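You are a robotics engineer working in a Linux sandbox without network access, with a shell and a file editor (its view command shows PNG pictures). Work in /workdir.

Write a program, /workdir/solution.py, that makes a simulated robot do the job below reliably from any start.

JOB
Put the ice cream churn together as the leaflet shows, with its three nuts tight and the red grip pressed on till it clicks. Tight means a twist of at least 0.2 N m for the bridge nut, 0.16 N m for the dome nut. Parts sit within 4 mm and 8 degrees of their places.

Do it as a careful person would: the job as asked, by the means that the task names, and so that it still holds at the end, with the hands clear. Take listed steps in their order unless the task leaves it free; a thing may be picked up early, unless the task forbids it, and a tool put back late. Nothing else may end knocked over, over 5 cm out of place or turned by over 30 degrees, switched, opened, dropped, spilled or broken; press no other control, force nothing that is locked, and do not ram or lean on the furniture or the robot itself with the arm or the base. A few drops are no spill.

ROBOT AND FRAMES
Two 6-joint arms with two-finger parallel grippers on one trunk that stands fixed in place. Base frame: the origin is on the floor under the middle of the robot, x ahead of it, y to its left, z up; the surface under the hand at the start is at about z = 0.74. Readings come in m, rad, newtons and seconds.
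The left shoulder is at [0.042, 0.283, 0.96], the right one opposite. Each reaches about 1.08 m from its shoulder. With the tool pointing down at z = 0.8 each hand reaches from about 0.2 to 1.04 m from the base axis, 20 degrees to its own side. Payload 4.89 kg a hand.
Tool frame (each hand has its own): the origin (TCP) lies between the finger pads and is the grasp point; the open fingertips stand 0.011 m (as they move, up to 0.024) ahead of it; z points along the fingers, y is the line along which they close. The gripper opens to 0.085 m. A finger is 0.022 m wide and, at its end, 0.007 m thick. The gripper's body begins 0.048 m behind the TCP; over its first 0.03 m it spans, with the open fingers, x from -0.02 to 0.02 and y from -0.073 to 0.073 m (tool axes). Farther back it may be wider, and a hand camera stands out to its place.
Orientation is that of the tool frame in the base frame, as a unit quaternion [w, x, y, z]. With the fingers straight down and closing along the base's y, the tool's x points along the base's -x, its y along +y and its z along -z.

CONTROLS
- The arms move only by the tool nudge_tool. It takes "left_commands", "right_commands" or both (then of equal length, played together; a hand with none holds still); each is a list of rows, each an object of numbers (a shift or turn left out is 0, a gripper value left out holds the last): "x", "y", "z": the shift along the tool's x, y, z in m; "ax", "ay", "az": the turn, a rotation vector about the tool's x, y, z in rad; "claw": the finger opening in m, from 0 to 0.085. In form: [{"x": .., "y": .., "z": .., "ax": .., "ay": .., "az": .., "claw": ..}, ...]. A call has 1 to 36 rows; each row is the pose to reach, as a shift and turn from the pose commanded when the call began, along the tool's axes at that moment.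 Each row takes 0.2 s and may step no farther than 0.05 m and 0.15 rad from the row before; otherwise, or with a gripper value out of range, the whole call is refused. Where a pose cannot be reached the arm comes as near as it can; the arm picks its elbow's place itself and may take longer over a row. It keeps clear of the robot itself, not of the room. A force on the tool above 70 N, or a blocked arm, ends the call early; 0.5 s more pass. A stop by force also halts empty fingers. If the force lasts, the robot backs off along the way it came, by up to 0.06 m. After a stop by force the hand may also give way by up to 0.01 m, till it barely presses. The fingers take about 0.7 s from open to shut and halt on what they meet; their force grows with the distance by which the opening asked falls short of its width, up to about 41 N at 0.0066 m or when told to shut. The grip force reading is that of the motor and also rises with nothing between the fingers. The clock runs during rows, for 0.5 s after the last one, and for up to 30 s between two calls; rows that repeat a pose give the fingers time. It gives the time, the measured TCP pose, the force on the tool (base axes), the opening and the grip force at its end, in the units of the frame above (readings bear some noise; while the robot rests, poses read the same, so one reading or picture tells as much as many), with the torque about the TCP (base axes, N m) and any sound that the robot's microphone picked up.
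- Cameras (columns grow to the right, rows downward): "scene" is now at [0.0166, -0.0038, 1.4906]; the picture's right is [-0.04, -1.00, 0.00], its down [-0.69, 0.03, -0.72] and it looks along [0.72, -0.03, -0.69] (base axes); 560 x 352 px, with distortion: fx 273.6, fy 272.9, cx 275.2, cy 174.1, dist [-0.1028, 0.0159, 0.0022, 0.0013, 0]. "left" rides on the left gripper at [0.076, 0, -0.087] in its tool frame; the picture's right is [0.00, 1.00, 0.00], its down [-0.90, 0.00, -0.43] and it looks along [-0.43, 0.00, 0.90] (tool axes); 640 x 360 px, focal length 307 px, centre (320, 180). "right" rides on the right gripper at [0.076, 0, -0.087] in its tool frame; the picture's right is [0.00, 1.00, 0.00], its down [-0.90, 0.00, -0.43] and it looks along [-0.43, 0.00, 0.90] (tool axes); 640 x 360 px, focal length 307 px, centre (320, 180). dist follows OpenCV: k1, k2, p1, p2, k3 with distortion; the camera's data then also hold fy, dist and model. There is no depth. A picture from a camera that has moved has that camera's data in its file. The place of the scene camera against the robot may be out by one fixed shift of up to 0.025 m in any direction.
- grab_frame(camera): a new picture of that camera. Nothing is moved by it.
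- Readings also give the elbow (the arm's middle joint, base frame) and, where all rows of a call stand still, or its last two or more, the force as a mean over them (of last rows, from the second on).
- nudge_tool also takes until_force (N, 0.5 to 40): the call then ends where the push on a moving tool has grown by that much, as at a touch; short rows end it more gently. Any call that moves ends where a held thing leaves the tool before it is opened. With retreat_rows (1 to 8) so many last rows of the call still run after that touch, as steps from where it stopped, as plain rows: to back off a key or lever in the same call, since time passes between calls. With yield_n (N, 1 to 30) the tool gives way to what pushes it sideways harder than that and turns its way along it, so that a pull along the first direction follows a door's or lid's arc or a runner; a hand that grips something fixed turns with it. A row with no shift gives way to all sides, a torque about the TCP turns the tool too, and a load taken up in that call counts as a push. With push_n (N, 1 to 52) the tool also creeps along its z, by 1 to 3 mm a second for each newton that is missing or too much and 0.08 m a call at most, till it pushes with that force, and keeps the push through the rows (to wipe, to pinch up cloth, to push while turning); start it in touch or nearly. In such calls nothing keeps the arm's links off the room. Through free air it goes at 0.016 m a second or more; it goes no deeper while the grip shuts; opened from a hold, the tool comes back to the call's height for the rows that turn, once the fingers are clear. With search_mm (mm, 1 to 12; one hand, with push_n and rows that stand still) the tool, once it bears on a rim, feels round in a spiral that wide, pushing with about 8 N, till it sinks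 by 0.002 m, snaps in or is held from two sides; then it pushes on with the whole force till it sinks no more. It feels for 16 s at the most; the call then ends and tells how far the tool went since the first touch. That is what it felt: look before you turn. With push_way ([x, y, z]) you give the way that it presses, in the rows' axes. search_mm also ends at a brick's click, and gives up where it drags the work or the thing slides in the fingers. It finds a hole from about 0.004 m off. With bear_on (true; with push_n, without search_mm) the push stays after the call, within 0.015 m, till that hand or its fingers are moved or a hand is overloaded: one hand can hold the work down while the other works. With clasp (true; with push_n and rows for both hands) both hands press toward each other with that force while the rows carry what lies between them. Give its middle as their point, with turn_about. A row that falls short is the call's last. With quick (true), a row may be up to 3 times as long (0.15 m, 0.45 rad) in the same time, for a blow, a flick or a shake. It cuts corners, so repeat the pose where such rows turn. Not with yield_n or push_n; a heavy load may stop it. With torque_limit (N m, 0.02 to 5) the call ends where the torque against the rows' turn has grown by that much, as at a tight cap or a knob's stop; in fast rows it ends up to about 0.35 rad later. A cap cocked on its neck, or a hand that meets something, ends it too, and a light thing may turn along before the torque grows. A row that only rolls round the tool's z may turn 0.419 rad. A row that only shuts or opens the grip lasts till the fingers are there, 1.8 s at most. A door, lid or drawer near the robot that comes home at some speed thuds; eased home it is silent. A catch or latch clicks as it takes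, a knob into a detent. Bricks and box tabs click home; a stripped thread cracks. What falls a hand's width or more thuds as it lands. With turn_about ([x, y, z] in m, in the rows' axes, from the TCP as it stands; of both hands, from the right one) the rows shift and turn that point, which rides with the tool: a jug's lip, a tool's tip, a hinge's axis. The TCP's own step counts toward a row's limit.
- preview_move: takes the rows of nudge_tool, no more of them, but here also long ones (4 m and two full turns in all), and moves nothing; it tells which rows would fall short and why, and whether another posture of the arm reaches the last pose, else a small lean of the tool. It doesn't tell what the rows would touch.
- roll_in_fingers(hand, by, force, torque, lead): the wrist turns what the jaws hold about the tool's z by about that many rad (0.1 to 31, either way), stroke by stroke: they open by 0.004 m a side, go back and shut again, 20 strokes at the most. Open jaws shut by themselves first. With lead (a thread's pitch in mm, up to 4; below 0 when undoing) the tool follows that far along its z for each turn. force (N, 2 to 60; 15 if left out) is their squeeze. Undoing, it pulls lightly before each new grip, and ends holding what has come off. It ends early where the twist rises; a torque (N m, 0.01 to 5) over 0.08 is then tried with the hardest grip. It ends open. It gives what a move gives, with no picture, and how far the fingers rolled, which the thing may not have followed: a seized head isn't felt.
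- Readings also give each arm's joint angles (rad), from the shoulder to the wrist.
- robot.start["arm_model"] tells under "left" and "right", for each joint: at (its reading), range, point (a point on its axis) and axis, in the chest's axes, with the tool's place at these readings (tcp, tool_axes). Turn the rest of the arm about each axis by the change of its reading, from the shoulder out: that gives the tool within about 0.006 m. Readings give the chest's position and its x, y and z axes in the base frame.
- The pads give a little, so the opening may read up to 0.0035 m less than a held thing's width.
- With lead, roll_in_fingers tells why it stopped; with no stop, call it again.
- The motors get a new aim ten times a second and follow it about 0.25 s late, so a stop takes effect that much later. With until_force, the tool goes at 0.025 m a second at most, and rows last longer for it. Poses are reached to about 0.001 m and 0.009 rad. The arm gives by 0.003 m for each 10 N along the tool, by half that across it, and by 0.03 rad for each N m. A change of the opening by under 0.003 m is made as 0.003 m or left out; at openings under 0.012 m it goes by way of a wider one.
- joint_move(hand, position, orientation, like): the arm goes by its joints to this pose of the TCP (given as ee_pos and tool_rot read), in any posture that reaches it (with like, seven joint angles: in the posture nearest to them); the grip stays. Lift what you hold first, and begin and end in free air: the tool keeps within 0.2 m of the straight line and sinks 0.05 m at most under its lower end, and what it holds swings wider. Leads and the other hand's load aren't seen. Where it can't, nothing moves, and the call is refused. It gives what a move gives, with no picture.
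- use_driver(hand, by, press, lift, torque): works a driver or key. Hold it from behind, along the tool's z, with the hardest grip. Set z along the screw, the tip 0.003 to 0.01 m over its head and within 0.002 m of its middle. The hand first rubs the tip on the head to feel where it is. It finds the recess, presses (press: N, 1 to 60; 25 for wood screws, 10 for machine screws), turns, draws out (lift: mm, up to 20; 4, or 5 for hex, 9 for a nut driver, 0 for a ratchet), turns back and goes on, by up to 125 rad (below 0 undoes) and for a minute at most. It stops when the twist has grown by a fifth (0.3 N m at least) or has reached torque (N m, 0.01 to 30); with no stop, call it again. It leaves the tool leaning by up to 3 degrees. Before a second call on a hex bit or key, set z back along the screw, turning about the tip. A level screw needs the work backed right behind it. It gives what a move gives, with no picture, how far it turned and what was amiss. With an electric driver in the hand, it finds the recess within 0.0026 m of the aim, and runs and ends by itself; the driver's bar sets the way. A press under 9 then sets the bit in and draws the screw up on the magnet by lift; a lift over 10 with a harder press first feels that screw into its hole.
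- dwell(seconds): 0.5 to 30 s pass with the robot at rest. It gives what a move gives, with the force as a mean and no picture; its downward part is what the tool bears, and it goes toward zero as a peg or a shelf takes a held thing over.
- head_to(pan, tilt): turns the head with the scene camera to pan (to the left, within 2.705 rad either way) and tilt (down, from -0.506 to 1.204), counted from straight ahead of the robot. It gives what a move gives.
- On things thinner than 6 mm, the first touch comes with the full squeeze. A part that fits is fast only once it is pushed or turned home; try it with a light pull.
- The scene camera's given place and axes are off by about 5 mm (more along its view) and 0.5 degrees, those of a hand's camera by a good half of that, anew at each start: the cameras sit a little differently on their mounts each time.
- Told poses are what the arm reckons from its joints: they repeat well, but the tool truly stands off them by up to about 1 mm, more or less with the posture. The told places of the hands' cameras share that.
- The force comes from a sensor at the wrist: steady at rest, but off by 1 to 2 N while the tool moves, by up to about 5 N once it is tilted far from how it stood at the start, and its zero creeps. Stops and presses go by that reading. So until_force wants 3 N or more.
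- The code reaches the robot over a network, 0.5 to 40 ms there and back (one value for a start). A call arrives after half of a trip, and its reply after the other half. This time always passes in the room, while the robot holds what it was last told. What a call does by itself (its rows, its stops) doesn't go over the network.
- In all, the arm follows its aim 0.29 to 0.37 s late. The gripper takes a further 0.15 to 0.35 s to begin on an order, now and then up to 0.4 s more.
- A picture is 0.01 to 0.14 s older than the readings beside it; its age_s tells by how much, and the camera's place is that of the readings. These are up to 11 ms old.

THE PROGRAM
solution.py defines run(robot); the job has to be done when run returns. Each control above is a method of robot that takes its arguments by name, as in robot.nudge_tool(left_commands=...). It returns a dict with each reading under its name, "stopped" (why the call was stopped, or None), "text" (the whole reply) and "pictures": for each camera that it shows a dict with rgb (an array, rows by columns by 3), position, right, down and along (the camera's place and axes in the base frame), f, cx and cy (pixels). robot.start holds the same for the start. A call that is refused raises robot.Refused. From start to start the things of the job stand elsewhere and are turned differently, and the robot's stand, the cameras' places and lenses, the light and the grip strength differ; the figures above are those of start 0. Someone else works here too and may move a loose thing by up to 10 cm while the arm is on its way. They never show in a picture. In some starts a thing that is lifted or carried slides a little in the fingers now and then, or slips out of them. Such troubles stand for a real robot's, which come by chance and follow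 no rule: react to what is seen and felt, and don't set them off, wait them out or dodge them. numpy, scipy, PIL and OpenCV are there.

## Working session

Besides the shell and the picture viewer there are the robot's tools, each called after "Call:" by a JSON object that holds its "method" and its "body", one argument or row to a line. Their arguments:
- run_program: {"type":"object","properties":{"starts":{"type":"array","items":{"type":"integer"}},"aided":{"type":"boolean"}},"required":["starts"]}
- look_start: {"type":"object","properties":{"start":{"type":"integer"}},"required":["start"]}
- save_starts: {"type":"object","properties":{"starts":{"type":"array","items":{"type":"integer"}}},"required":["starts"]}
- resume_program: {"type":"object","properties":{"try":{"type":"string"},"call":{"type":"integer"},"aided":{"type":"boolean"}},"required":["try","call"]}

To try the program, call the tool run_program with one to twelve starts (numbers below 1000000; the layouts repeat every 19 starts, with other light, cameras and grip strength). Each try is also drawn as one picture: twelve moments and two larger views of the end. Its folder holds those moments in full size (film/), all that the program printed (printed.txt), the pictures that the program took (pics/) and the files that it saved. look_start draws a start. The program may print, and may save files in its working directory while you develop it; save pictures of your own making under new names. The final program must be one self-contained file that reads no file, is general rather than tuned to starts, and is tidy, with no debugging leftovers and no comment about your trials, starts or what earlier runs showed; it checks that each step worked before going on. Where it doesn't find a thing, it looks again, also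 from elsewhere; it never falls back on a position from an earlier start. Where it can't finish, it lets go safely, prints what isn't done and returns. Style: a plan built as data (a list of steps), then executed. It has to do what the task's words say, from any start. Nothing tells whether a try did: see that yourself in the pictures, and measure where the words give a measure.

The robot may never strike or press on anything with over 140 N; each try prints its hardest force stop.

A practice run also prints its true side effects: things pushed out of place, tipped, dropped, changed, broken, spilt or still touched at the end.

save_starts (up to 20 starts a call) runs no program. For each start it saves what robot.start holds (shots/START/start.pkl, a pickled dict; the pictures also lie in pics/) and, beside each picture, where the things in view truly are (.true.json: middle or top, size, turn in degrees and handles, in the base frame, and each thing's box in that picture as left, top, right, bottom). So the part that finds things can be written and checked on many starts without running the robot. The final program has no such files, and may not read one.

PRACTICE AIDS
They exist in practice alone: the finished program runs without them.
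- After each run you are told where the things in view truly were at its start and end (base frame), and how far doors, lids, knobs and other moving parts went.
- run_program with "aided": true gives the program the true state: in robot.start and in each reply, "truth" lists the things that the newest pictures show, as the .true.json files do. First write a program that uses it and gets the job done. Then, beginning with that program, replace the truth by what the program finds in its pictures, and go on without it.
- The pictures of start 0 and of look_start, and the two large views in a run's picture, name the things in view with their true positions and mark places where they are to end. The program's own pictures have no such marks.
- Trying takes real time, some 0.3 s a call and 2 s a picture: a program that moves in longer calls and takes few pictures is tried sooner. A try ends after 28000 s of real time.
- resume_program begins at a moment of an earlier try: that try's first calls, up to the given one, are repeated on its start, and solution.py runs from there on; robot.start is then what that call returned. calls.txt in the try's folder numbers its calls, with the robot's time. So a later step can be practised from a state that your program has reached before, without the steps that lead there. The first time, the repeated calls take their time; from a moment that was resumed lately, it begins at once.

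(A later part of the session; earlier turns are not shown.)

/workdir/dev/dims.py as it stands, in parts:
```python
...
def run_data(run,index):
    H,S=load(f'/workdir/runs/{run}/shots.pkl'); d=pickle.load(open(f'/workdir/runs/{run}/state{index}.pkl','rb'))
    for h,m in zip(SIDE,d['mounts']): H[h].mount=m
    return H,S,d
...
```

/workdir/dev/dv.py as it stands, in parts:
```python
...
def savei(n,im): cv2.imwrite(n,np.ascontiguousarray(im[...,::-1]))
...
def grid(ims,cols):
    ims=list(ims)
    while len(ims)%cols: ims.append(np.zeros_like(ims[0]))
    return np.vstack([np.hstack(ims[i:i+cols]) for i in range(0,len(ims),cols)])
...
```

```bash
cd /workdir && cat src/85_work.py src/90_plan.py dev/head.py dev/dv.py dev/offline.py
```

```text
# ----------------------------------------------------------------------------- handling the parts

HOVER, TOUCH, SQUEEZE = 0.014, 4.0, 0.009


class Worker:
    def __init__(self, robot):
        self.robot, self.world = robot, World()
        self.hands = [Hand(robot, side, self.world) for side in SIDE]
        self.hands[0].other, self.hands[1].other = self.hands[::-1]
        self.eyes = Eyes(robot, self.world, self.hands)

    # ---- taking and letting go

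    def grip(self, thing, move, shots):
        """Go over a thing, look once more, go down and shut the fingers on it."""
        hand, grasp = move.hand, move.grasp
        likeness = inverse(thing.T) @ move.start
        hand.travel(move.start @ grasp.at @ shift(z=-APPROACH), grasp.width + move.spare)
        shot = hand.snap()
        prior = stiffness(0.002, 0.001 if thing.kind == "tub" else 0.01)
        T, matches = fit(thing.shape, thing.T, shots + [shot], prior, self.world.solids([thing]), (3, 1.5))
        score = agreement([match for match in matches if match.shot is shot], T)
        log("pregrasp", thing.kind, round(score, 2), step_between(thing.T, T) * 1e3)
        if score < 0.6 * SURE[thing.kind]:
            thing.lost = True
            hand.line(hand.raised(hand.aim, hand.aim[2, 3] + 0.08))
            raise Trouble(f"the {thing.kind} is no longer where it was")
        thing.T = T @ likeness
        tool = thing.T @ grasp.at
        stopped = hand.line(tool @ shift(z=-0.015), 0.006, until_force=5) or hand.line(tool, 0.003, until_force=5)
        if not stopped:
            hand.set_fingers(grasp.width - SQUEEZE)
        log("gripped", stopped, round(hand.opening * 1e3, 1), grasp.width * 1e3, step_between(tool, hand.tool) * 1e3, hand.force)
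        if stopped or not max(0.5 * MM, grasp.width - 6 * MM) < hand.opening < grasp.width + 3 * MM:
            self.let_go(hand, grasp.width + move.spare)
            raise Trouble(f"the fingers missed the {thing.kind}")
        hold = inverse(hand.tool) @ thing.T
        hand.load, hand.hold = thing, moved(hold, Y * (inverse(grasp.at)[1, 3] - hold[1, 3]))

    def take(self, thing, move, shots):
        hand = move.hand
        self.grip(thing, move, shots)
        hand.go(straight(hand.aim, lifted(hand.aim, LIFT), 0.006))

    def let_go(self, hand, opening):
        hand.set_fingers(opening)
        hand.load = None
        back = next((back for back in (APPROACH, 0.03, 0.015) if reachable(hand.side, hand.aim @ shift(z=-back))), 0)
        hand.line(hand.aim @ shift(z=-back), 0.01)

    def check_hold(self, hand, shots):
        """Fit how a part sits in the fingers."""
        riding = [copy.copy(shot) for shot in shots]
        for shot in riding:
            shot.tool = np.eye(4)
        shape, contact = hand.load.shape, pose((0, 0, 0.015))
        lever = np.eye(6)
        lever[:3, 3:] = np.cross(np.eye(3), hand.hold[:3, 3] - contact[:3, 3])
        prior = lever.T @ stiffness((0.002, 0.0005, 0.002), (0.02, 0.08, 0.03)) @ lever
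        hold, matches = fit(shape, hand.hold, riding, prior, (), (6, 3, 1.5))
        score = agreement(matches, hold)
        log("hold", hand.load.kind, round(score, 2), step_between(hand.hold, hold) * 1e3)
        if score > 0.5 * SURE[hand.load.kind]:
            hand.hold = hold
            hand.load.T = hand.tool @ hold
        return score

    # ---- moving things about

    def set_down(self, hand, goal, width):
        hand.travel(lifted(goal @ inverse(hand.hold), LIFT))
        self.check_hold(hand, [hand.snap()])
        tool = goal @ inverse(hand.hold)
        stopped = hand.line(lifted(tool, 0.007), 0.005, until_force=TOUCH) or hand.line(lifted(tool, -0.003), 0.001, until_force=3)
        log("set down", stopped, step_between(tool, hand.tool) * 1e3, hand.force)
        self.let_go(hand, width + 0.012)

    def put_aside(self, thing, shots, lane=()):
        """Move a thing to a free and handy place, as nearly upright as one grasp can make it."""
        spots = self.world.free_spots(thing, lane)
        for way in range(thing.kind == "dasher", len(RESTS[thing.kind])):
            R = RESTS[thing.kind][way][0]
            goals = np.array([set_on(thing.shape, turn(Z, yaw) @ R, spot) @ likeness for spot in spots[:3]
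                              for yaw in np.arange(12) * np.pi / 6 for likeness in likenesses(thing.kind)[::1 if way else 99]])
            move = plan_move(self.hands, thing, goals, LIFT, GRASPS[thing.kind] + SIDE_GRASPS.get(thing.kind, []))
            if move:
                log("aside", thing.kind, way, move.goal[:3, 3])
                self.take(thing, move, shots)
                self.set_down(move.hand, move.goal, move.grasp.width)
                return True
        return False

    def draw_tub(self):
        """Slide the tub to within handy reach, then measure it and the cameras from close by."""
        tub = self.world.all("tub")[0]
        goal = tub_place(self.world, tub)
        way = goal[:3, 3] - tub.T[:3, 3]
        if np.linalg.norm(way) > 0.02:
            lane = [carry(T, tub.shape.skin) for T in straight(tub.T, goal, 0.02)]
            shots = self.eyes.locate(tub)
            tub.margin = 0
            move = plan_move(self.hands, tub, goal[None], 0.0, towing_grasps(tub, way))
            if not move:
                raise Trouble("no grasp on the tub is in reach")
            self.grip(tub, move, shots)
            stopped = move.hand.line(moved(move.hand.aim, goal[:3, 3] - tub.T[:3, 3]), 0.008)
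            log("towed", stopped, move.hand.force)
            self.let_go(move.hand, move.grasp.width + 0.016)
        shots = []
        for hand in self.hands:
            if np.linalg.norm(tub.centre - shoulder(hand.side)) < 0.95:
                shots += self.eyes.views(hand, tub.centre, 0.25, 3, [tub])
        tub.T = fit(tub.shape, tub.T, shots, FLAT, (), (12, 6, 3))[0]
        self.eyes.calibrate(shots, [tub])
        tub.T, matches = fit(tub.shape, tub.T, shots, stiffness((0.003, 0.003, 0.001), (0.0005, 0.0005, 0.02)), (), (2, 1.5))
        tub.margin = 0
        log("tub", agreement(matches, tub.T), tub.T[:3, 3], [step_between(NOMINAL_MOUNT, h.mount) * 1e3 for h in self.hands])

    # ---- fitting a part

    def open_places(self, step):
        seat = self.world.all(step.seat)[0]
        done = [thing.T for thing in self.world.all(step.kind) if thing.fitted]
        return [place for place in step.places if all(apart(T, seat.T @ place)[0] > 0.02 for T in done)]

    def plan_fitting(self, step, thing):
        seat = self.world.all(step.seat)[0]
        goals = np.concatenate([seat.T @ place @ likenesses(step.kind) for place in self.open_places(step)])
        grasps = [grasp for grasp in GRASPS[step.kind] if not step.twist or grasp.at[2, 2] < -0.999]
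        return plan_move(self.hands, thing, goals, step.entry + HOVER, grasps)

    def fetch(self, step):
        """Take a part in a grasp with which it can be fitted, setting it down and gripping it anew where needed."""
        loose = [thing for thing in self.world.all(step.kind) if not thing.fitted]
        loose.sort(key=lambda thing: (not thing.lost, lean(thing.T)))
        thing = next((thing for thing in loose if len(loose) == 1 or thing.lost or self.plan_fitting(step, thing)), loose[0])
        for _ in range(4):
            shots = self.eyes.locate(thing)
            thing.margin = 0
            move = self.plan_fitting(step, thing)
            if move:
                log("move", move.hand.side, move.grasp.cost, [round(np.degrees(angle_between((T @ move.grasp.at)[:3, 2], -Z))) for T in (move.start, move.goal)])
                self.take(thing, move, shots)
                return thing, move
            if not self.put_aside(thing, shots):
                break
        raise Trouble(f"no grasp on the {thing.kind} was found")

    def look_at_seat(self, hand, hover, point):
        """Two pictures of a place from either side of the hover pose, with the hand turned as it is there."""
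        camera, shots = hover @ hand.mount, []
        for side in (1, -1):
            tools = [moved(hover, point - carry(camera, (side * aside, down, distance)))
                     for distance in np.arange(0.14, 0.36, 0.02) for aside in (0.055, 0.035) for down in (0.0, -0.03, 0.03)]
            tool = next((T for T in tools if np.isfinite(strain(hand.side, T)) and hand.room(T) > 0.012), None)
            if tool is not None:
                hand.travel(tool)
                shots.append(hand.snap())
        hand.travel(hover)
        return shots if len(shots) == 2 else shots + [hand.snap()]

    def check_seat(self, hand, seat, shots):
        tilt = 0.02 if seat.kind == "dasher" else 0.002
        prior = stiffness((0.0015, 0.0015, 0.001), (tilt, tilt, 0.02 if seat.kind in TURNS else 1e-4))
        others = self.world.solids([seat, hand.load])
        T, matches = fit(seat.shape, seat.T, shots, prior, others, (4, 2, 1.5))
        score = agreement(matches, T)
        log("seat", seat.kind, round(score, 2), step_between(seat.T, T) * 1e3, T[:3, 3])
        seat.T = T

    def assemble(self, step):
        thing, move = self.fetch(step)
        hand, seat = move.hand, self.world.all(step.seat)[0]
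        within = inverse(seat.T) @ move.goal
        place = min(step.places, key=lambda T: np.linalg.norm(carry(T, thing.shape.centre) - carry(within, thing.shape.centre)))
        rise = step.entry + HOVER
        hover = lifted(move.goal @ inverse(hand.hold), rise)
        shots = self.look_at_seat(hand, hover, carry(seat.T @ place, (0, 0, step.entry * 0.8)))
        self.check_hold(hand, shots)
        for shot in shots:
            shot.load = (thing.shape, shot.tool @ hand.hold)
        self.check_seat(hand, seat, shots)
        goal = seat.T @ within
        mouth = goal[:3, 3] + step.entry * goal[:3, 2]
        if step.over_shaft:
            dasher = self.world.all("dasher")[0]
            self.check_seat(hand, dasher, shots)
            mouth = carry(dasher.T, (0, 0, 0.177)) * (1, 1, 0) + mouth * Z
        self.lower(hand, step, goal, mouth)
        if step.twist:
            self.screw(hand, step)
        self.let_go(hand, move.grasp.width + 0.007)
        thing.T = seat.T @ place
        if step.press:
            self.press(hand, thing, step)
        shot = hand.snap()
        T, matches = fit(thing.shape, thing.T, [shot], stiffness((0.001, 0.001, 0.004), (0.03, 0.03, 0.03)), self.world.solids([thing]), (6, 3, 1.5))
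        log("fitted", thing.kind, round(agreement(matches, T), 2), step_between(thing.T, T) * 1e3)
        thing.fitted = True

    def lower(self, hand, step, goal, mouth):
        """Bring a held part down on its place."""
        tool = goal @ inverse(hand.hold)
        entering = moved(tool, mouth - goal[:3, 3])
        hand.line(lifted(entering, HOVER), 0.01)
        hand.line(lifted(entering, 0.004), 0.003)
        lag = hand.aim @ inverse(hand.tool)
        log("lag", step_between(hand.tool, hand.aim) * 1e3)
        stops = [lifted(entering, -0.022), lifted(tool, step.entry - 0.03)] if step.over_shaft else []
        stops = [hand.aim] + [lag @ T for T in stops + [lifted(tool, -0.003)]]
        stopped = hand.play([T for A, B in zip(stops, stops[1:]) for T in straight(A, B, 0.0015)], until_force=TOUCH)
        log("lowered", stopped, step_between(tool, hand.tool) * 1e3, hand.force)

    def screw(self, hand, step):
        for _ in range(3):
            reply = self.robot.roll_in_fingers(hand=hand.side, by=31, torque=step.twist, lead=1.0)
            hand.take_reply(reply)
            log(reply["stopped"], reply["text"])
            if reply["stopped"]:
                break

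    def press(self, hand, thing, step):
        pass


# ----------------------------------------------------------------------------- the plan


@dataclass(frozen=True)
class Fitting:
    """A part to be put at one of its places on a seat. It meets what it goes over or into at `entry` above that."""
    name: str
    kind: str
    seat: str
    places: tuple
    entry: float
    over_shaft: bool = False
    twist: float = 0.0
    press: float = 0.0


def up(height, x=0.0):
    return shift(x * MM, 0, height * MM)


POCKETS = tuple(pocket_place(k, TUB_FLOOR - 0.7) for k in range(4))
STUDS = (up(149.8, POST_SPAN), up(149.8, -POST_SPAN))
ACROSS = (up(157) @ turn(Z, np.pi / 2), up(157) @ turn(Z, -np.pi / 2))
PLAN = [
    Fitting("can into the tub", "can", "tub", (up(TUB_FLOOR),), 0.073),
    *[Fitting(f"freezer pack {k + 1} into its pocket", "pack", "tub", POCKETS, 0.09) for k in range(4)],
    Fitting("dasher into the can", "dasher", "can", (up(4),), 0.096),
    Fitting("rim ring on the can", "ring", "can", (up(91.2),), 0.09),
    Fitting("lid on the ring", "lid", "ring", (up(7.2),), 0.083, over_shaft=True),
    Fitting("bridge on the studs", "bridge", "tub", (up(POST_TOP),), 0.053),
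    *[Fitting(f"bridge nut {k + 1} on and tight", "nut", "tub", STUDS, 0.011, twist=0.3) for k in range(2)],
    Fitting("bush into the bridge", "bush", "bridge", (up(1.8),), 0.051, over_shaft=True),
    Fitting("spacer on the shaft", "spacer", "dasher", (up(145.8),), 0.031),
    Fitting("crank on the shaft's square", "crank", "dasher", ACROSS, 0.02),
    Fitting("dome nut on and tight", "dome", "dasher", (up(168.6),), 0.0085, twist=0.24),
    Fitting("red grip pressed on the crank's pin", "grip", "crank", (up(11.6, -CRANK_THROW),), 0.0215, press=50),
]
import copy
import functools
from dataclasses import dataclass

import cv2
import numpy as np
from scipy.spatial import cKDTree
from scipy.spatial.transform import Rotation

import glob,pickle,time,json,sys
import os
for _f in ('/workdir/v/a.png',):
    if os.path.exists(_f): os.remove(_f)
_src=open('/workdir/dev/head.py').read()+''.join(open(f).read() for f in sorted(glob.glob('/workdir/src/*.py')))
open('/tmp/_all.py','w').write(_src)
exec(compile(_src,'/tmp/_all.py','exec'))
np.set_printoptions(precision=3,suppress=True,linewidth=170)
class FakeHand:
    def __init__(s,side): s.side=side; s.mount=NOMINAL_MOUNT.copy()
def load(path):
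    H={h:FakeHand(h) for h in SIDE}; out=[]
    for p in pickle.load(open(path,'rb')):
        s=Shot(p,H[p['hand']],p['state'][p['hand']+'_grip_width']); s.tag=p['tag']; s.truth=p['truth']; s.state=p['state']; out.append(s)
    return H,out
def savei(n,im): cv2.imwrite(n,np.ascontiguousarray(im[...,::-1]))
def overlay(shot,shape,T,size=400,others=(),gamma=0.8,centre=None,radius=None,dots=True):
    c=carry(T,shape.centre if centre is None else centre); d=np.linalg.norm(c-shot.camera[:3,3])
    px=shot.pixels(c); r=(radius or shape.radius)/d*shot.focal*1.15+3; k=size/(2*r)
    A=np.array([[k,0,size/2-k*px[0]],[0,k,size/2-k*px[1]]])
    im=cv2.warpAffine((255*(shot.rgb/255.)**gamma).astype(np.uint8),A,(size,size),flags=cv2.INTER_CUBIC)
    if dots:
        m=Match(shot,shape,T,2,list(others)+(shot.fingers() if not np.allclose(T,shot.tool) else []),spacing=min(3,7/k))
        if len(m):
            w=m.misses(T,1.0)[1]
            for p,q in zip(m.pixels,w):
                cv2.circle(im,tuple(np.round((A@[*p,1])*16).astype(int)),14,(0,255,0) if q>0.4 else (255,0,255),-1,cv2.LINE_AA,4)
    return im
def grid(ims,cols):
    ims=list(ims)
    while len(ims)%cols: ims.append(np.zeros_like(ims[0]))
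    return np.vstack([np.hstack(ims[i:i+cols]) for i in range(0,len(ims),cols)])
def joint_fit(items,hands,reaches=(10,6,3,2,2),verbose=False):
    """items: list of [shape,T,shots,prior]; fits poses and mounts"""
    hs=list(hands); n=len(items); Pm=stiffness(0.003,0.006); anchors=[it[1] for it in items]
    for reach in reaches:
        for rep in range(3):
            N=6*(n+len(hs)); H=np.zeros((N,N)); g=np.zeros(N)
            for i,(shape,T,shots,prior) in enumerate(items):
                H[6*i:6*i+6,6*i:6*i+6]+=prior; g[6*i:6*i+6]+=prior@step_between(T,anchors[i])
                for s in shots:
                    m=Match(s,shape,T,reach,s.fingers())
                    if len(m)<6: continue
                    a,b,t=m.equations(T,reach*(0.8,0.6,0.4)[rep]); j=n+hs.index(s.hand)
                    J=np.zeros((len(t),N)); J[:,6*i:6*i+6]=a; J[:,6*j:6*j+6]=b; H+=J.T@J; g+=J.T@t
            for j,h in enumerate(hs):
                k=6*(n+j); H[k:k+6,k:k+6]+=Pm; g[k:k+6]+=Pm@step_between(h.mount,NOMINAL_MOUNT)
            d=np.linalg.solve(H,g)
            for i in range(n): items[i][1]=nudged(items[i][1],d[6*i:6*i+6])
            for j,h in enumerate(hs): h.mount=nudged(h.mount,d[6*(n+j):6*(n+j)+6])
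    return np.sqrt(np.diag(np.linalg.inv(H)))
def scene_px(p,P):
    C=pose(p['position'],np.column_stack([p['right'],p['down'],p['along']])); q=carry(inverse(C),P)
    x,y=q[...,0]/q[...,2],q[...,1]/q[...,2]; k1,k2,p1,p2,k3=p['dist']; r=x*x+y*y; g=1+k1*r+k2*r*r
    return np.stack([(x*g+2*p1*x*y+p2*(r+2*x*x))*p['f']+p['cx']-.5,(y*g+p1*(r+2*y*y)+2*p2*x*y)*p['fy']+p['cy']-.5],-1)
def mapgrid(xr,yr,z,k):
    xs=np.arange(xr[1],xr[0],-1/k); ys=np.arange(yr[1],yr[0],-1/k)
    return np.stack(np.broadcast_arrays(xs[:,None],ys[None],z),-1)
def gridlines(im,xr,yr,k,step=0.1):
    im=np.ascontiguousarray(im); ov=im.copy()
    for x in np.arange(np.ceil(xr[0]/step)*step,xr[1],step):
        r=int((xr[1]-x)*k); cv2.line(ov,(0,r),(im.shape[1],r),(255,255,0)); cv2.putText(im,'%.2f'%x,(0,r),0,.35,(255,0,0))
    for y in np.arange(np.ceil(yr[0]/step)*step,yr[1],step):
        c=int((yr[1]-y)*k); cv2.line(ov,(c,0),(c,im.shape[0]),(255,255,0)); cv2.putText(im,'%.2f'%y,(c,10),0,.35,(255,0,0))
    return cv2.addWeighted(im,.7,ov,.3,0)
exec(open('/workdir/dev/rec.py').read())
def truths(S):
    out=[]
    for s in S:
        for t in s.truth or []:
            if not any(o['name']==t['name'] and np.linalg.norm(np.subtract(o['centre'],t['centre']))<0.004 for o in out): out.append(t)
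    return out
def mosaic(S,G):
    W=np.array([s.plan(s.clear_view(),G)>0.99 for s in S]); I=np.array([s.plan(s.smooth,G) for s in S]); I[~W]=np.nan
    with np.errstate(all='ignore'):
        import warnings; warnings.simplefilter('ignore'); return np.nan_to_num(np.nanmedian(I,0)).astype(np.uint8)
exec(open('/workdir/dev/dims.py').read())
def world_of(st):
    H,S,poses,P=survey_data(st); f=f'/tmp/w{st}.pkl'
    if not os.path.exists(f):
        sc=Shot(P['pictures']['scene']); T0,_=find_table(S+[sc]); V=PlanView(S,T0@shift(-.03,-.63),.72,1.26); found=[]
        for kind in ['tub','board','board','leaflet','bridge','lid','ring','pack','pack','pack','pack','can','dasher','crank','grip','bush','dome','spacer','nut','nut']:
            o=[(SHAPES[k],T) for k,T in found]
            a,T=sighting(kind,PlanView(S+[sc],T0@shift(.42,-.5),.4,1.0) if kind=='leaflet' else V,o,[(SHAPES[k],T) for k,T in found if k!='board' or kind=='board'])
            tt=[Tt for k,Tt,_ in poses if k==kind and np.linalg.norm(carry(Tt,SHAPES[k].centre)-carry(T,SHAPES[k].centre))<.015]
            if lean(T)<.06: T=pose(T[:3,3])@turn(Z,heading(T))
            found.append((kind,T))
        pickle.dump((T0,found),open(f,'wb'))
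    W=World(); W.table,found=pickle.load(open(f,'rb'))
    for k,T in found:
        if k not in('board','tub','leaflet'):
            lo=lowest(k,T); T=moved(T,Z*(min((TABLE,BOARD,.756),key=lambda z:abs(z-lo))-lo))
        W.things.append(Thing(k,squared_up(k,T),0 if k=='board' else .003))
        if k=='board':
            B=T@turn(Z,np.pi*(abs(heading(inverse(W.table)@T))>1.57)); W.things.append(Thing('racks' if (inverse(W.table)@T)[1,3]>0 else 'holders',B,.001))
    class R: start=P
    hands=[Hand(R,h,W) for h in SIDE]
    return W,hands

def why(hand,tool,w):
    q=joints_for(hand.side,tool); W=hand.world
    b=hand.balls(tool,q,w); r=W.room(b[:,None]); i=r.argmin(); ng=len(gripper_balls(round(w/MM)))
    who=[t.kind for t in W.things if W.room(b[i][None,None],[t])[0]>r[i]+1e-6]
    return '%.0fmm %s %s'%(r[i]*1e3,'grip%s'%np.round(carry(inverse(tool),b[i,:3])*1e3) if i<ng else 'arm%d'%(i-ng),who or 'room%s'%b[i,:3])
def skewed(G,deg):
    return [Grasp(g.at@about((0,0,tip_ahead(g.width)),turn(X,np.radians(d)))@shift(z=-back),g.width,g.cost) for g in G for d in (deg,-deg) for back in (g.width/2*np.sin(np.radians(deg)),)]
def any_pick(hands,th,G):
    starts=th.T@likenesses(th.kind); opts=[]
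    for h in hands:
        for g in G:
            c=strain(h.side,starts@g.at)+.5*strain(h.side,lifted(starts@g.at,LIFT)); opts.append((g.cost+c.min(),h,g,c))
    opts=[o for o in sorted(opts,key=first) if np.isfinite(o[0])]
    for _,h,g,c in opts:
        r=first_free(h,th,starts,c,g,LIFT,(.016,.008))
        if r: return 'ok %s lean %.0f cost %.1f'%(h.side,np.degrees(angle_between((r[0]@g.at)[:3,2],-Z)),g.cost)
    if not opts: return 'unreachable'
    return 'blocked: '+' | '.join(why(h,starts[c.argmin()]@g.at,g.width+.008) for _,h,g,c in opts[:3])
```

```bash
cd /workdir && cat dev/dims.py dev/dims2.py dev/mock.py; ls runs; ls start0 start0/pics; nproc; free -g; cat start0/pics/000_scene.true.json 2>/dev/null | head -50; ls shots/0
```

```text
exec(open('/workdir/dev/dv.py').read())
from scipy.spatial import cKDTree
import scipy.sparse as sp, scipy.sparse.linalg as spl
def jac(make,dims):
    base=make(**dims); D=[]
    for k in dims:
        d=dict(dims); d[k]+=1e-4; s=make(**d)
        assert len(s.samples)==len(base.samples),k
        D.append((s.samples[:,0]-base.samples[:,0])/1e-4)
    return base,np.stack(D,-1),cKDTree(base.samples[:,0])
def solve(models,items,reaches=(8,5,3,2,2,2),dim_sd=2.0,shot_sd=(0.0004,0.0015),verbose=True,free_mount=True):
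    """models: kind->[make,dims]; items: [kind,T,shots,prior,others]"""
    hands=list({id(s.hand):s.hand for it in items for s in it[2]}.values()); shots=list({id(s):s for it in items for s in it[2]}.values())
    for s in shots:
        if not hasattr(s,'tool0'): s.tool0=s.tool.copy()
    for k,m in models.items():
        m[1]={n:v+0.0013*(i+1)/7 for i,(n,v) in enumerate(m[1].items())}
    d0={k:dict(m[1]) for k,m in models.items()}; anchors=[it[1] for it in items]
    off={}; N=0
    for k,m in models.items(): off[k]=N; N+=len(m[1])
    for x in items+hands+shots: off[id(x)]=N; N+=6
    for reach in reaches:
      for rep in range(2):
        J={k:jac(*m) for k,m in models.items()}
        H=np.zeros((N,N)); g=np.zeros(N); res=[]
        def prior(o,P,d): H[o:o+len(d),o:o+len(d)]+=P; g[o:o+len(d)]+=P@d
        for k,m in models.items(): prior(off[k],np.eye(len(m[1]))/dim_sd**2,np.array([d0[k][n]-v for n,v in m[1].items()]))
        for h in hands: prior(off[id(h)],stiffness(0.003,0.006) if free_mount else stiffness(1e-6,1e-6),step_between(h.mount,NOMINAL_MOUNT)*free_mount)
        for s in shots: prior(off[id(s)],stiffness(*shot_sd),step_between(s.tool,s.tool0))
        for it,A in zip(items,anchors):
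            k,T,ss,P=it[:4]; shape,D,tree=J[k] if k in J else (SHAPES[k],None,None); prior(off[id(it)],P,step_between(T,A))
            for s in ss:
                m=Match(s,shape,T,reach,s.fingers()+(it[4] if len(it)>4 else []),spacing=2.0)
                if len(m)<6: continue
                a,b,t=m.equations(T,reach*(0.7,0.45)[rep]); w=carry(T,m.points); f=(2.0 if len(m)>200 else 1.3); a,b,t=a*f,b*f,t*f
                c=-np.hstack([a[:,:3],np.cross(w-s.tool[:3,3],a[:,:3])])
                idx=np.r_[off[id(it)]+np.arange(6),off[id(s.hand)]+np.arange(6),off[id(s)]+np.arange(6)]; R=np.hstack([a,b,c])
                if D is not None:
                    e=np.einsum('ni,nik->nk',a[:,:3]@T[:3,:3],D[tree.query(m.points)[1]]); idx=np.r_[idx,off[k]+np.arange(e.shape[1])]; R=np.hstack([R,e])
                H[np.ix_(idx,idx)]+=R.T@R; g[idx]+=R.T@t; res.append(m.misses(T,1.0)[1].mean())
        for s in shots:
            if s.opening<0.084: continue
            shape,D,tree=J['pads'] if 'pads' in J else (finger_shape(85),None,None)
            m=Match(s,shape,s.tool,min(reach,2),spacing=3.0)
            a,b,t=m.equations(s.tool,1.0); idx=off[id(s.hand)]+np.arange(6); R=b
            if D is not None:
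                e=np.einsum('ni,nik->nk',a[:,:3]@s.tool[:3,:3],D[tree.query(m.points)[1]]); idx=np.r_[idx,off['pads']+np.arange(e.shape[1])]; R=np.hstack([R,e])
            H[np.ix_(idx,idx)]+=R.T@R; g[idx]+=R.T@t
        d=np.linalg.solve(H,g)
        for k,m in models.items(): m[1]={n:v+d[off[k]+i] for i,(n,v) in enumerate(m[1].items())}
        for it in items: it[1]=nudged(it[1],d[off[id(it)]:][:6])
        for h in hands: h.mount=nudged(h.mount,d[off[id(h)]:][:6])
        for s in shots: s.tool=nudged(s.tool,d[off[id(s)]:][:6])
    sd=np.sqrt(np.diag(np.linalg.inv(H)))
    if verbose:
        for k,m in models.items(): print(k,' '.join('%s=%.2f(%.2f)'%(n,v,sd[off[k]+i]) for i,(n,v) in enumerate(m[1].items())))
        for h in hands: print(h.side,step_between(NOMINAL_MOUNT,h.mount)*1e3,sd[off[id(h)]:][:6]*1e3)
        print('shot rms',np.std([step_between(s.tool0,s.tool) for s in shots],0)*1e3,'agree',np.mean(res))
def truth_of(shots,name):
    return [t for s in shots for t in s.truth or [] if t['name']==name]

def pads_shape(w=22,t0=1.3,t1=7.5,tip=10.8,ln=37.5,face=42.6):
    _, _, inner, outer, knuckle = finger_joints(0.085)
    pads, links = [], []
    for at in (np.eye(4), turn(Z, np.pi)):
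        pads += [Block(rectangle(w, t0, 0, face + t0/2), tip - ln, tip, at=at),Block(rectangle(w, t1-t0, 0, face + (t0+t1)/2), tip - ln, tip, at=at)]
        links.append(Block(rectangle(12, 6, 0, 42.6 + 10), 10.8 - 45, 10.8 - 5, at=at))
        for a, b, width in ((inner, outer, 26), (outer, knuckle, 26), (inner, (12.7, -79), 38)):
            start, run = np.array([0, *a]), np.array([0, *b]) - (0, *a)
            links.append(Block(rectangle(width, 11), -5, np.linalg.norm(run) + 5, at=at @ frame(start * MM, run, X)))
    return Shape(pads, links)
def rough_mount(shots,shape):
    h=shots[0].hand
    for span,blur in ((12,2.0),(3,0.7)):
        g=np.linspace(-span,span,13)*MM; steps=np.stack(np.meshgrid(g,g,g),-1).reshape(-1,3)
        P=np.array([pose(d) for d in steps]); sc=0
        for s in shots: sc=sc+Match(s,shape,s.tool,1,spacing=4).scan(s.tool@P,blur)
        h.mount=moved(h.mount,-steps[sc.argmax()])
def truth_pose(t):
    """rough pose from a truth entry (candidates)"""
    k=NAMES[t['name']]; sh=SHAPES[k]; Y_=turn(Z,np.radians(t['yaw'])); c=np.array(t['centre']); tl=np.radians(t['tilt'])
    if t['tilt']<3: Rs=[Y_]+([Y_@turn(Z,np.pi)] if k=='crank' else [])
    else: Rs=[turn(level(a),tl)@(Y_@turn(Z,b)) for a in np.arange(12)*np.pi/6 for b in ((0,np.pi) if k=='crank' else (0,))] if t['tilt']<60 or k not in('pack',) else [Y_@turn(Z,b)@(turn(X,tl) if t['foot_top_z'][1]-t['foot_top_z'][0]<0.03 else turn(Y,tl)) for b in (0,np.pi/2)]
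    return k,[pose(c)@R@pose(-sh.centre) for R in Rs]
def survey_data(st,run=None):
    f=glob.glob(f'/workdir/runs/0*_start{st}/start.pkl')[0][:-9]
    H,S=load(f+'shots.pkl'); TT=truths(S); P=pickle.load(open(f+'start.pkl','rb'))
    for t in P['truth']:
        if not any(o['name']==t['name'] and np.linalg.norm(np.subtract(o['centre'],t['centre']))<0.004 for o in TT): TT.append(t)
    try: M,poses=pickle.load(open(f+'cal.pkl','rb'))
    except FileNotFoundError:
        for h in H.values():
            ss=[s for s in S if s.hand is h]
            if ss: rough_mount(ss,finger_shape(85))
        t=[t for t in TT if t['name']=='churn tub'][0]
        it=['tub',truth_pose(t)[1][0],S,stiffness((.001,.001,.0002),(.0003,.0003,.01))]
        solve({},[it],reaches=(6,3,2),verbose=False)
        for s in S: s.tool=s.tool0
        M={k:h.mount for k,h in H.items()}; poses=[]
        for t in TT:
            if t['name'] in NAMES:
                k,Ts=truth_pose(t); r=[fit(SHAPES[k],T,S,stiffness(.001,.02 if t['tilt']<3 else .2),reaches=(2,)) for T in Ts]
                poses.append((k,max(r,key=lambda x:agreement(x[1],x[0]))[0],t))
        pickle.dump((M,poses),open(f+'cal.pkl','wb'))
    for k,h in H.items(): h.mount=M[k]
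    return H,S,poses,P
def run_data(run,index):
    H,S=load(f'/workdir/runs/{run}/shots.pkl'); d=pickle.load(open(f'/workdir/runs/{run}/state{index}.pkl','rb'))
    for h,m in zip(SIDE,d['mounts']): H[h].mount=m
    return H,S,d
def thing_at(d,kind,near=None):
    c=[T for k,T,_,_ in d['things'] if k==kind]
    return c[0] if near is None else min(c,key=lambda T:np.linalg.norm(carry(T,SHAPES[kind].centre)-near))
exec(open('/workdir/dev/dims.py').read())
exec(open('/workdir/dev/rec.py').read())
Ms=pickle.load(open('dev/mounts.pkl','rb'))
def groups():
    for r in ('006_start12','006_start15'):
        H,S=load(f'/workdir/runs/{r}/shots.pkl'); raw=pickle.load(open(f'/workdir/runs/{r}/shots.pkl','rb'))
        for k,h in H.items(): h.mount=Ms[r][k]
        G={}
        for s,p in zip(S,raw):
            if p['tag'] in SHAPES and p['tag']!='tub': G.setdefault((p['tag'],tuple(p['note'])),[]).append(s)
        for (k,note),ss in G.items():
            c=[t for s in ss for t in s.truth if NAMES.get(t['name'])==k]; c.sort(key=lambda t:np.linalg.norm(np.array(t['centre'])-note))
            if c: yield k,c[0],ss
def can(ro,ri,h,fl,bo,bi,bh): return Shape([Round([(0, 0), (ro, 0), (ro, h), (ri, h), (ri, fl), (bo, fl), (bo, bh), (bi, bh), (bi, fl), (0, fl)])])
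def pack(l,w,h): return Shape([Block(rectangle(l,w),0,h,'blue')])
def dasher(W,t,z0,z1,z2,z3,bar,r,h1,sq,h2,sr,h3):
    upright = [turn(Z, a) @ turn(X, np.pi / 2) for a in (0, np.pi / 2)]
    paddles = [Block(rectangle(*size), -t/2, t/2, at=at) for at in upright
               for size in ((W, z1-z0, 0, (z0+z1)/2), (W, z3-z2, 0, (z2+z3)/2), (bar, z2-z1, (W-bar)/2, (z1+z2)/2), (bar, z2-z1, -(W-bar)/2, (z1+z2)/2))]
    return Shape(paddles + [rod(r, 0, h1), Block(rectangle(sq, sq), h1, h2), rod(sr, h2, h3)])
def ring(a,ro,h,ri,hi): return Shape([Round([(a, 0), (ro, 0), (ro, h), (ri, h), (ri, hi), (a, hi)], "orange")])
def lid(b,sp,h0,ro,h1,kr,h2): return Shape([Round([(b, 0), (sp, 0), (sp, h0), (ro, h0), (ro, h1), (kr, h1), (kr, h2), (b, h2)], "white")])
def bridge(l,w,h,c,e,span): return Shape([Block(rectangle(l, w), 0, h, "green",holes=[circle(c), circle(e, span), circle(e, -span)])])
def step(paint): return lambda b,n,h0,ro,h1: Shape([Round([(b, 0), (n, 0), (n, h0), (ro, h0), (ro, h1), (b, h1)], paint)])
def spacer(b,ro,h): return Shape([Round([(b, 0), (ro, 0), (ro, h), (b, h)], "green")])
def crank(a,a2,w,w2,e,e2,v,v2,h,sq,pr,ph,px):
    ends = [(a2, -w), (a, -w2), (a, w2), (a2, w), (-e2, v), (-e, v2), (-e, -v2), (-e2, -v)]
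    return Shape([Block(ends, 0, h, "green", holes=[rectangle(sq, sq)]), rod(pr, h, ph, at=shift(-px * MM))])
M={'can':[can,dict(ro=42,ri=40.5,h=100,fl=3,bo=10,bi=6,bh=11)],'pack':[pack,dict(l=44,w=18,h=95)],
 'dasher':[dasher,dict(W=72,t=4,z0=14,z1=20,z2=64,z3=70,bar=6,r=5,h1=152,sq=8,h2=163,sr=3,h3=177)],
 'ring':[ring,dict(a=43,ro=46,h=13,ri=38,hi=7)],'lid':[lid,dict(b=6,sp=37,h0=7,ro=45,h1=10,kr=13,h2=25)],
 'bridge':[bridge,dict(l=234,w=34,h=10,c=8.3,e=4,span=103)],'nut':[step('dark'),dict(b=3.5,n=8,h0=6,ro=13.7,h1=18)],
 'bush':[step('brass'),dict(b=5.5,n=8,h0=8,ro=12.7,h1=20)],'spacer':[spacer,dict(b=5.7,ro=10.5,h=11.5)],
 'crank':[crank,dict(a=12,a2=8,w=12.5,w2=8,e=66,e2=62,v=10,v2=6,h=11,sq=9,pr=3.5,ph=33,px=55)]}
def items_of(kinds):
    out=[]
    for k,t,ss in groups():
        if k in kinds and t['tilt']==0:
            sh=M[k][0](**M[k][1]); best=None
            for flip in ((0,np.pi) if k=='crank' else (0,)):
                T=pose((*t['centre'][:2],t['foot_top_z'][0]))@turn(Z,np.radians(t['yaw'])+flip)@shift(-sh.centre[0])
                P=stiffness((.002,.002,.0001),(.0005,.0005,.02)); T,a=fit(sh,T,ss,P,reaches=(6,3))
                if best is None or a>best[0]: best=(a,[k,T,ss,P],flip)
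            out.append(best[1]); print(k,round(best[0],2),best[2])
    return out
# kinematic stand-in for dry runs
import pickle,json,numpy as np
def make(ns,start):
    g=type('g',(),ns)
    class Refused(Exception): pass
    class Mock:
        def __init__(s):
            s.Refused=Refused
            s.start=pickle.load(open(f'/workdir/shots/{start}/start.pkl','rb'))
            s.start['truth']=json.load(open(f'/workdir/shots/{start}/pics/000_scene.true.json'))['things']
            s.T={h:g.read_pose(s.start,h) for h in g.SIDE}; s.w={h:0.085 for h in g.SIDE}; s.rows=0; s.calls=0; s.pics=0
        def reply(s):
            r={'stopped':None,'text':'','t':0}
            for h in g.SIDE:
                q=g.Rotation.from_matrix(s.T[h][:3,:3]).as_quat(); j=g.joints_for(h,s.T[h])
                r.update({h+'_ee_pos':s.T[h][:3,3].tolist(),h+'_tool_rot':[q[3],*q[:3]],h+'_grip_width':s.w[h],h+'_force':[0,0,0],h+'_wrist_torque':[0,0,0],h+'_grasp_force':0,h+'_joint angles':np.insert(j,2,0).tolist()})
            return r
        def nudge_tool(s,left_commands=None,right_commands=None,**kw):
            s.calls+=1
            for h,rows in (('left',left_commands),('right',right_commands)):
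                if not rows: continue
                assert 1<=len(rows)<=36
                T0=s.T[h]; prev=T0
                for r in rows:
                    T=T0@g.pose([r.get(k,0) for k in 'xyz'],g.turn([r.get(k,0) for k in('ax','ay','az')])[:3,:3])
                    d,a=g.apart(prev,T); assert d<=0.05 and a<=0.15,(d,a)
                    if not g.reachable(h,T): print('MOCK: unreachable row',h,T[:3,3])
                    prev=T; s.w[h]=r.get('claw',s.w[h]); s.rows+=1
                s.T[h]=prev
            return s.reply()
        def grab_frame(s,camera):
            s.pics+=1
            C=s.T[camera]@g.NOMINAL_MOUNT
            return {'truth':s.start['truth'],'pictures':{camera:dict(rgb=np.zeros((360,640,3),np.uint8),position=C[:3,3],right=C[:3,0],down=C[:3,1],along=C[:3,2],f=307.4,cx=320,cy=180)}}
    return Mock()
if __name__=='__main__':
    import runpy,sys,os
    ns=runpy.run_path('/workdir/solution.py'); os.chdir('/tmp')
    for st in sys.argv[1:]:
        m=make(ns,int(st)); ns['run'](m); print('start',st,'calls',m.calls,'rows',m.rows,'pics',m.pics)
002_start10
003_start10
004_start10
005_start15
006_start12
006_start15
007_start0
008_start19
008_start20
008_start21
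008_start22
008_start23
008_start24
008_start25
008_start26
008_start27
008_start28
009_start0
010_start0
start0:
pics

start0/pics:
000_left.json
000_left.png
000_right.json
000_right.png
000_scene.json
000_scene.png
2
               total        used        free      shared  buff/cache   available
Mem:               3           0           3           0           0           3
Swap:              0           0           0
pics
start.pkl
```

```bash
cd /workdir && ls -lt v | head -30; cat runs/010_start0/printed.txt | tail -80; ls runs/010_start0 runs/010_start0/film
```

```text
total 7952
-rw-r--r-- 1 agent agent 1374074 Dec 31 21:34 a.png
-rw-r--r-- 1 agent agent 1583729 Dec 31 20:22 b.png
-rw-r--r-- 1 agent agent 2544751 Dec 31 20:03 m1.png
-rw-r--r-- 1 agent agent 2629855 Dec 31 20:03 m0.png
[74] pregrasp pack 0.37 [ 0.2  0.9 -0.  11.2 -2.9 -0.2]
[77] gripped None 44.0 44.0 [ 0.3 -0.3  0.4  4.  -2.9 -0.4] [-0.1  0.4  0.7]
[83] hold pack 0.61 [-3.3 -0.1  2.  -4.2 -6.7 -3.3]
[83] seat tub 0.54 [-0.2  0.2 -0.  -0.4  0.  -3. ] [0.6985 0.0639 0.7399]
[85] lag [ 0.3  0.5 -0.1 -0.1 -2.4  4.6]
[87] lowered row 29 (left): F [ 0.8 -0.5 -2.8 -7.  -4.7  2. ] [-0.1 -0.1  1. ]
[90] fitted pack 0.46 [-0.7  1.7 -6.9 65.3 23.3  9.8]
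== 4 pack call 90 t 69
[94] locate pack 0.49 0.52 [0.8163 0.3412 0.7929] 0 0.7461
[94] move left 0.0 [15, 15]
[96] pregrasp pack 0.51 [ 0.6  0.3  0.1  3.8 -6.8 -9.1]
[99] gripped None 44.0 44.0 [-1.1  0.1  2.8  8.  -0.1  0.6] [-0.3  0.7  0.8]
[105] hold pack 0.56 [ -2.5  -1.1   0.2   5.  -10.8   4.3]
[105] seat tub 0.49 [ 0.2 -0.1  0.   0.3  1.1  4. ] [0.6987 0.0638 0.74  ]
[107] lag [-0.   0.6 -0.7 -4.   0.3  0.6]
[109] lowered row 17 (left): F [-0.2  0.8 21.5  5.6 -6.3  1.6] [ 0.1  0.4 -0.6]
[112] fitted pack 0.61 [ 0.1  0.2 -2.2 -2.9 -1.4  4.3]
== 5 pack call 112 t 138
[116] locate pack 0.41 0.41 [0.947  0.4663 0.7843] 0 0.7375
[116] move left 0.0 [15, 15]
[118] pregrasp pack 0.3 [  0.6  -0.2   0.9   2.6 -12.9   8.4]
[121] gripped None 44.4 44.0 [-0.8  0.4 -1.7 -5.4  5.8  2.7] [-0.8  0.6  1.2]
[127] hold pack 0.47 [ -2.    0.7   0.1 -12.5   0.2 -40.4]
[127] seat tub 0.53 [-0.3 -0.1 -0.1  1.   0.2  6.5] [0.6985 0.0638 0.7398]
[129] lag [-0.6  0.3 -0.8 -0.8 -7.1  1.5]
[131] lowered row 30 (left): F [-0.5 -0.2 -1.1 -1.2  0.1  0.6] [-0.6 -0.6  0.9]
[134] fitted pack 0.51 [  0.5   0.3  -6.1  38.3 -43.4 -19.2]
== 6 pack call 134 t 203
[138] locate pack 0.54 0.48 [0.7963 0.5442 0.7474] 90 0.7386
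[138] move left 1.4 [30, 60]
[140] pregrasp pack 0.65 [ 0.  -0.4 -0.6  9.7  0.1 -0.6]
[143] gripped None 44.0 44.0 [-0.1  0.1 -0.2 -4.  -2.2  2.4] [1.4 0.1 0.1]
[149] hold pack 0.62 [  0.2   0.6   2.6   3.5 -44.5  12.5]
[149] seat tub 0.53 [-0.5  0.5  0.2  0.5 -0.3 -4.7] [0.698  0.0642 0.74  ]
[151] lag [-0.3 -0.5  0.3  3.   1.8 -0.8]
[153] lowered row 12 (left): F [ 0.1  0.1 26.7 -4.3 -4.2  0.5] [-1.3  0.1  1.8]
[156] fitted pack 0.21 [ 0.1 -0.9  0.  54.8 32.8  2.5]
== 7 dasher call 156 t 261
[160] locate dasher 0.56 0.6 [ 0.9182 -0.2841  0.8371] 0 0.7486
[160] move right 0.0 [15, 15]
[162] pregrasp dasher 0.62 [ 0.1 -0.   0.2 -0.1 -1.2  0.6]
[165] gripped None 10.0 10.0 [ 0.7  0.8  1.   5.6 -4.   0.9] [0.7 1.3 1.1]
[172] hold dasher 0.62 [-0.4 -0.8  0.4  2.  -0.6 -0.6]
[172] seat can 0.67 [-2.4 -0.4  1.1  0.6 -0.4 -0. ] [0.6963 0.0633 0.755 ]
[174] lag [-0.6 -0.7 -1.1 -0.   1.5 -3.6]
[176] lowered row 34 (right): F [-0.2  0.2 -0.4 -0.2 -3.5  3.6] [0.9 0.5 2. ]
[179] fitted dasher 0.5 [ 0.9 -0.  -0.9  1.9  1.7 -0.3]
== 8 ring call 179 t 334
[184] locate ring 0.24 0.59 [0.7414 0.2284 0.7546] 0 0.7485
[184] move left 1.4 [30, 30]
[186] pregrasp ring 0.6 [ 0.  -0.  -0.3 -2.6 -1.6 -0.1]
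[189] gripped None 9.2 10.400000000000002 [-1.2  0.2  0.   2.3  7.  -1.6] [-1.1  0.3  1.7]
[195] hold ring 0.38 [  1.4  -0.3  -3.5 -14.3  -8.9  -4.9]
[195] seat can 0.64 [ 0.9 -0.1 -0.6  1.4 -0.9  0. ] [0.6972 0.0632 0.7544]
[197] lag [ -0.2   1.2   0.3 -10.5  -4.9   3.2]
[199] lowered row 16 (left): F [ 0.  -0.3 20.8  6.2  6.  -2.3] [-1.   0.6  0.3]
[202] fitted ring 0.23 [-0.2 -0.3  1.6 -3.4 19.   0.9]
== 9 lid call 202 t 403
[206] locate lid 0.64 0.71 [0.7259 0.3764 0.7607] 0 0.7484
[206] move left 0.0 [0, 0]
[208] pregrasp lid 0.7 [ 0.2 -0.  -0.   2.7  0.1 -0. ]
[211] gripped None 28.1 27.6 [-0.5 -0.9 -2.  -8.6 -4.3  1.6] [0.  0.3 1.1]
[217] hold lid 0.53 [-0.8 -0.   0.1  5.3 -6.2  0.1]
[217] seat ring 0.4 [-0.1  0.2  3.7 -0.3 -0.   0. ] [0.6969 0.0636 0.8493]
[217] seat dasher 0.34 [ 0.6 -0.1 -0.6  0.5  3.9 -1.5] [0.697  0.0633 0.7584]
[219] lag [ 0.3 -0.  -0.   5.  -0.7 -0.1]
[221] lowered row 13 (left): F [ 0.4 -0.5 21.8 -3.   0.5  0.1] [-0.1 -0.1  0.7]
[224] fitted lid 0.17 [ 1.5  0.1  2.2 13.8 13.4 -0.4]
== 10 bridge call 224 t 461
[228] locate bridge 0.68 0.69 [0.6335 0.3159 0.7606] 0 0.7557
[228] move left 0.0 [0, 0]
[231] pregrasp bridge 0.76 [  0.    0.3   0.1  -0.2 -10.2  -0.7]
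[234] gripped None 34.0 33.7 [-0.2  0.4  0.3 -2.6 -3.9  2.7] [-0.1  0.2  0.7]
[240] hold bridge 0.71 [ -1.2   0.2   0.6 -10.2  -3.6  -1.1]
[240] seat tub 0.46 [ 0.5 -0.5 -0.1  0.   0.2 -1.2] [0.6985 0.0637 0.7399]
[242] lag [ 0.8 -0.4  0.1 -3.   3.3 -8.6]
[243] lowered row 28 (left): F [ 0.2  0.4 19.7  2.7 -5.4  0.5] [ 0.1 -0.4 -1.2]
[246] fitted bridge 0.69 [ 0.2 -1.6 16.2 70.3 72.  23.8]
== end call 246 529.4910366535187
{'nudge_tool': (130, 481), 'grab_frame': (48, 26)} cpu 24
runs/010_start0:
calls.txt
film
film.png
pics
printed.txt
shots.pkl
solution.py
state10.pkl
state11.pkl
state3.pkl
state4.pkl
state5.pkl
state6.pkl
state7.pkl
state8.pkl
state9.pkl

runs/010_start0/film:
00_0s.png
01_25s.png
02_71s.png
03_95s.png
04_124s.png
05_157s.png
06_208s.png
07_251s.png
08_317s.png
09_395s.png
10_474s.png
11_575s.png
```

```bash
cd /workdir && cat runs/010_start0/calls.txt | sed -n 68,135p | cut -c1-170; ls runs/00[2-7]*/pics | head -40
```

```text
68 163.7 s grab_frame
69 170.8 s nudge_tool
70 170.8 s grab_frame
71 175.2 s nudge_tool
72 175.2 s grab_frame
73 179.9 s nudge_tool
74 179.9 s grab_frame
75 182.0 s nudge_tool
76 184.1 s nudge_tool
77 186.5 s nudge_tool
78 188.4 s nudge_tool
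79 193.2 s nudge_tool
80 193.2 s grab_frame
81 195.0 s nudge_tool
82 195.0 s grab_frame
83 197.0 s nudge_tool
84 198.2 s nudge_tool
85 199.9 s nudge_tool
86 207.8 s nudge_tool
87 214.6 s nudge_tool
88 215.9 s nudge_tool
89 217.8 s nudge_tool
90 217.8 s grab_frame
91 224.2 s nudge_tool
92 224.2 s grab_frame
93 228.0 s nudge_tool
94 228.0 s grab_frame
95 233.7 s nudge_tool
96 233.7 s grab_frame
97 235.9 s nudge_tool
98 238.0 s nudge_tool
99 239.7 s nudge_tool
100 241.6 s nudge_tool
101 245.9 s nudge_tool
102 245.9 s grab_frame
103 247.8 s nudge_tool
104 247.8 s grab_frame
105 249.7 s nudge_tool
106 250.9 s nudge_tool
107 252.6 s nudge_tool
108 260.5 s nudge_tool
109 264.3 s nudge_tool
110 265.8 s nudge_tool
111 267.7 s nudge_tool
112 267.8 s grab_frame
113 272.1 s nudge_tool
114 272.1 s grab_frame
115 276.9 s nudge_tool
116 276.9 s grab_frame
117 279.6 s nudge_tool
118 279.7 s grab_frame
119 281.8 s nudge_tool
120 283.9 s nudge_tool
121 285.6 s nudge_tool
122 287.5 s nudge_tool
123 294.1 s nudge_tool
124 294.1 s grab_frame
125 296.8 s nudge_tool
126 296.8 s grab_frame
127 299.1 s nudge_tool
128 300.3 s nudge_tool
129 302.0 s nudge_tool
130 309.9 s nudge_tool
131 316.9 s nudge_tool
132 318.4 s nudge_tool
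133 320.3 s nudge_tool
134 320.3 s grab_frame
135 324.1 s nudge_tool
runs/002_start10/pics:
000_left.json
000_left.png
000_right.json
000_right.png
000_scene.json
000_scene.png
005_right.json
005_right.png
007_right.json
007_right.png
009_right.json
009_right.png
011_right.json
011_right.png
013_right.json
013_right.png
016_right.json
016_right.png
018_right.json
018_right.png

runs/003_start10/pics:
000_left.json
000_left.png
000_right.json
000_right.png
000_scene.json
000_scene.png
002_right.json
002_right.png
004_right.json
004_right.png
008_right.json
008_right.png
012_right.json
012_right.png
014_right.json
014_right.png
016_right.json
```

View /workdir/start0/pics/000_scene.png

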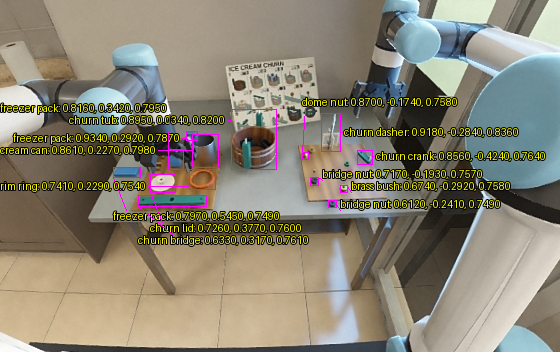

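```bash
cd /workdir && cat > /tmp/a.py <<'E'
exec(open('/workdir/dev/dims.py').read())
H,S,d=run_data('010_start0',9)
ss=[s for s in S if s.tag=='ring']
print(len(ss))
ims=[cv2.resize((255*(s.rgb/255.)**.8).astype(np.uint8),None,fx=1.25,fy=1.25,interpolation=cv2.INTER_CUBIC) for s in ss]
savei('v/a.png',grid(ims,2))
E
python3 /tmp/a.py
```

```text
6
```

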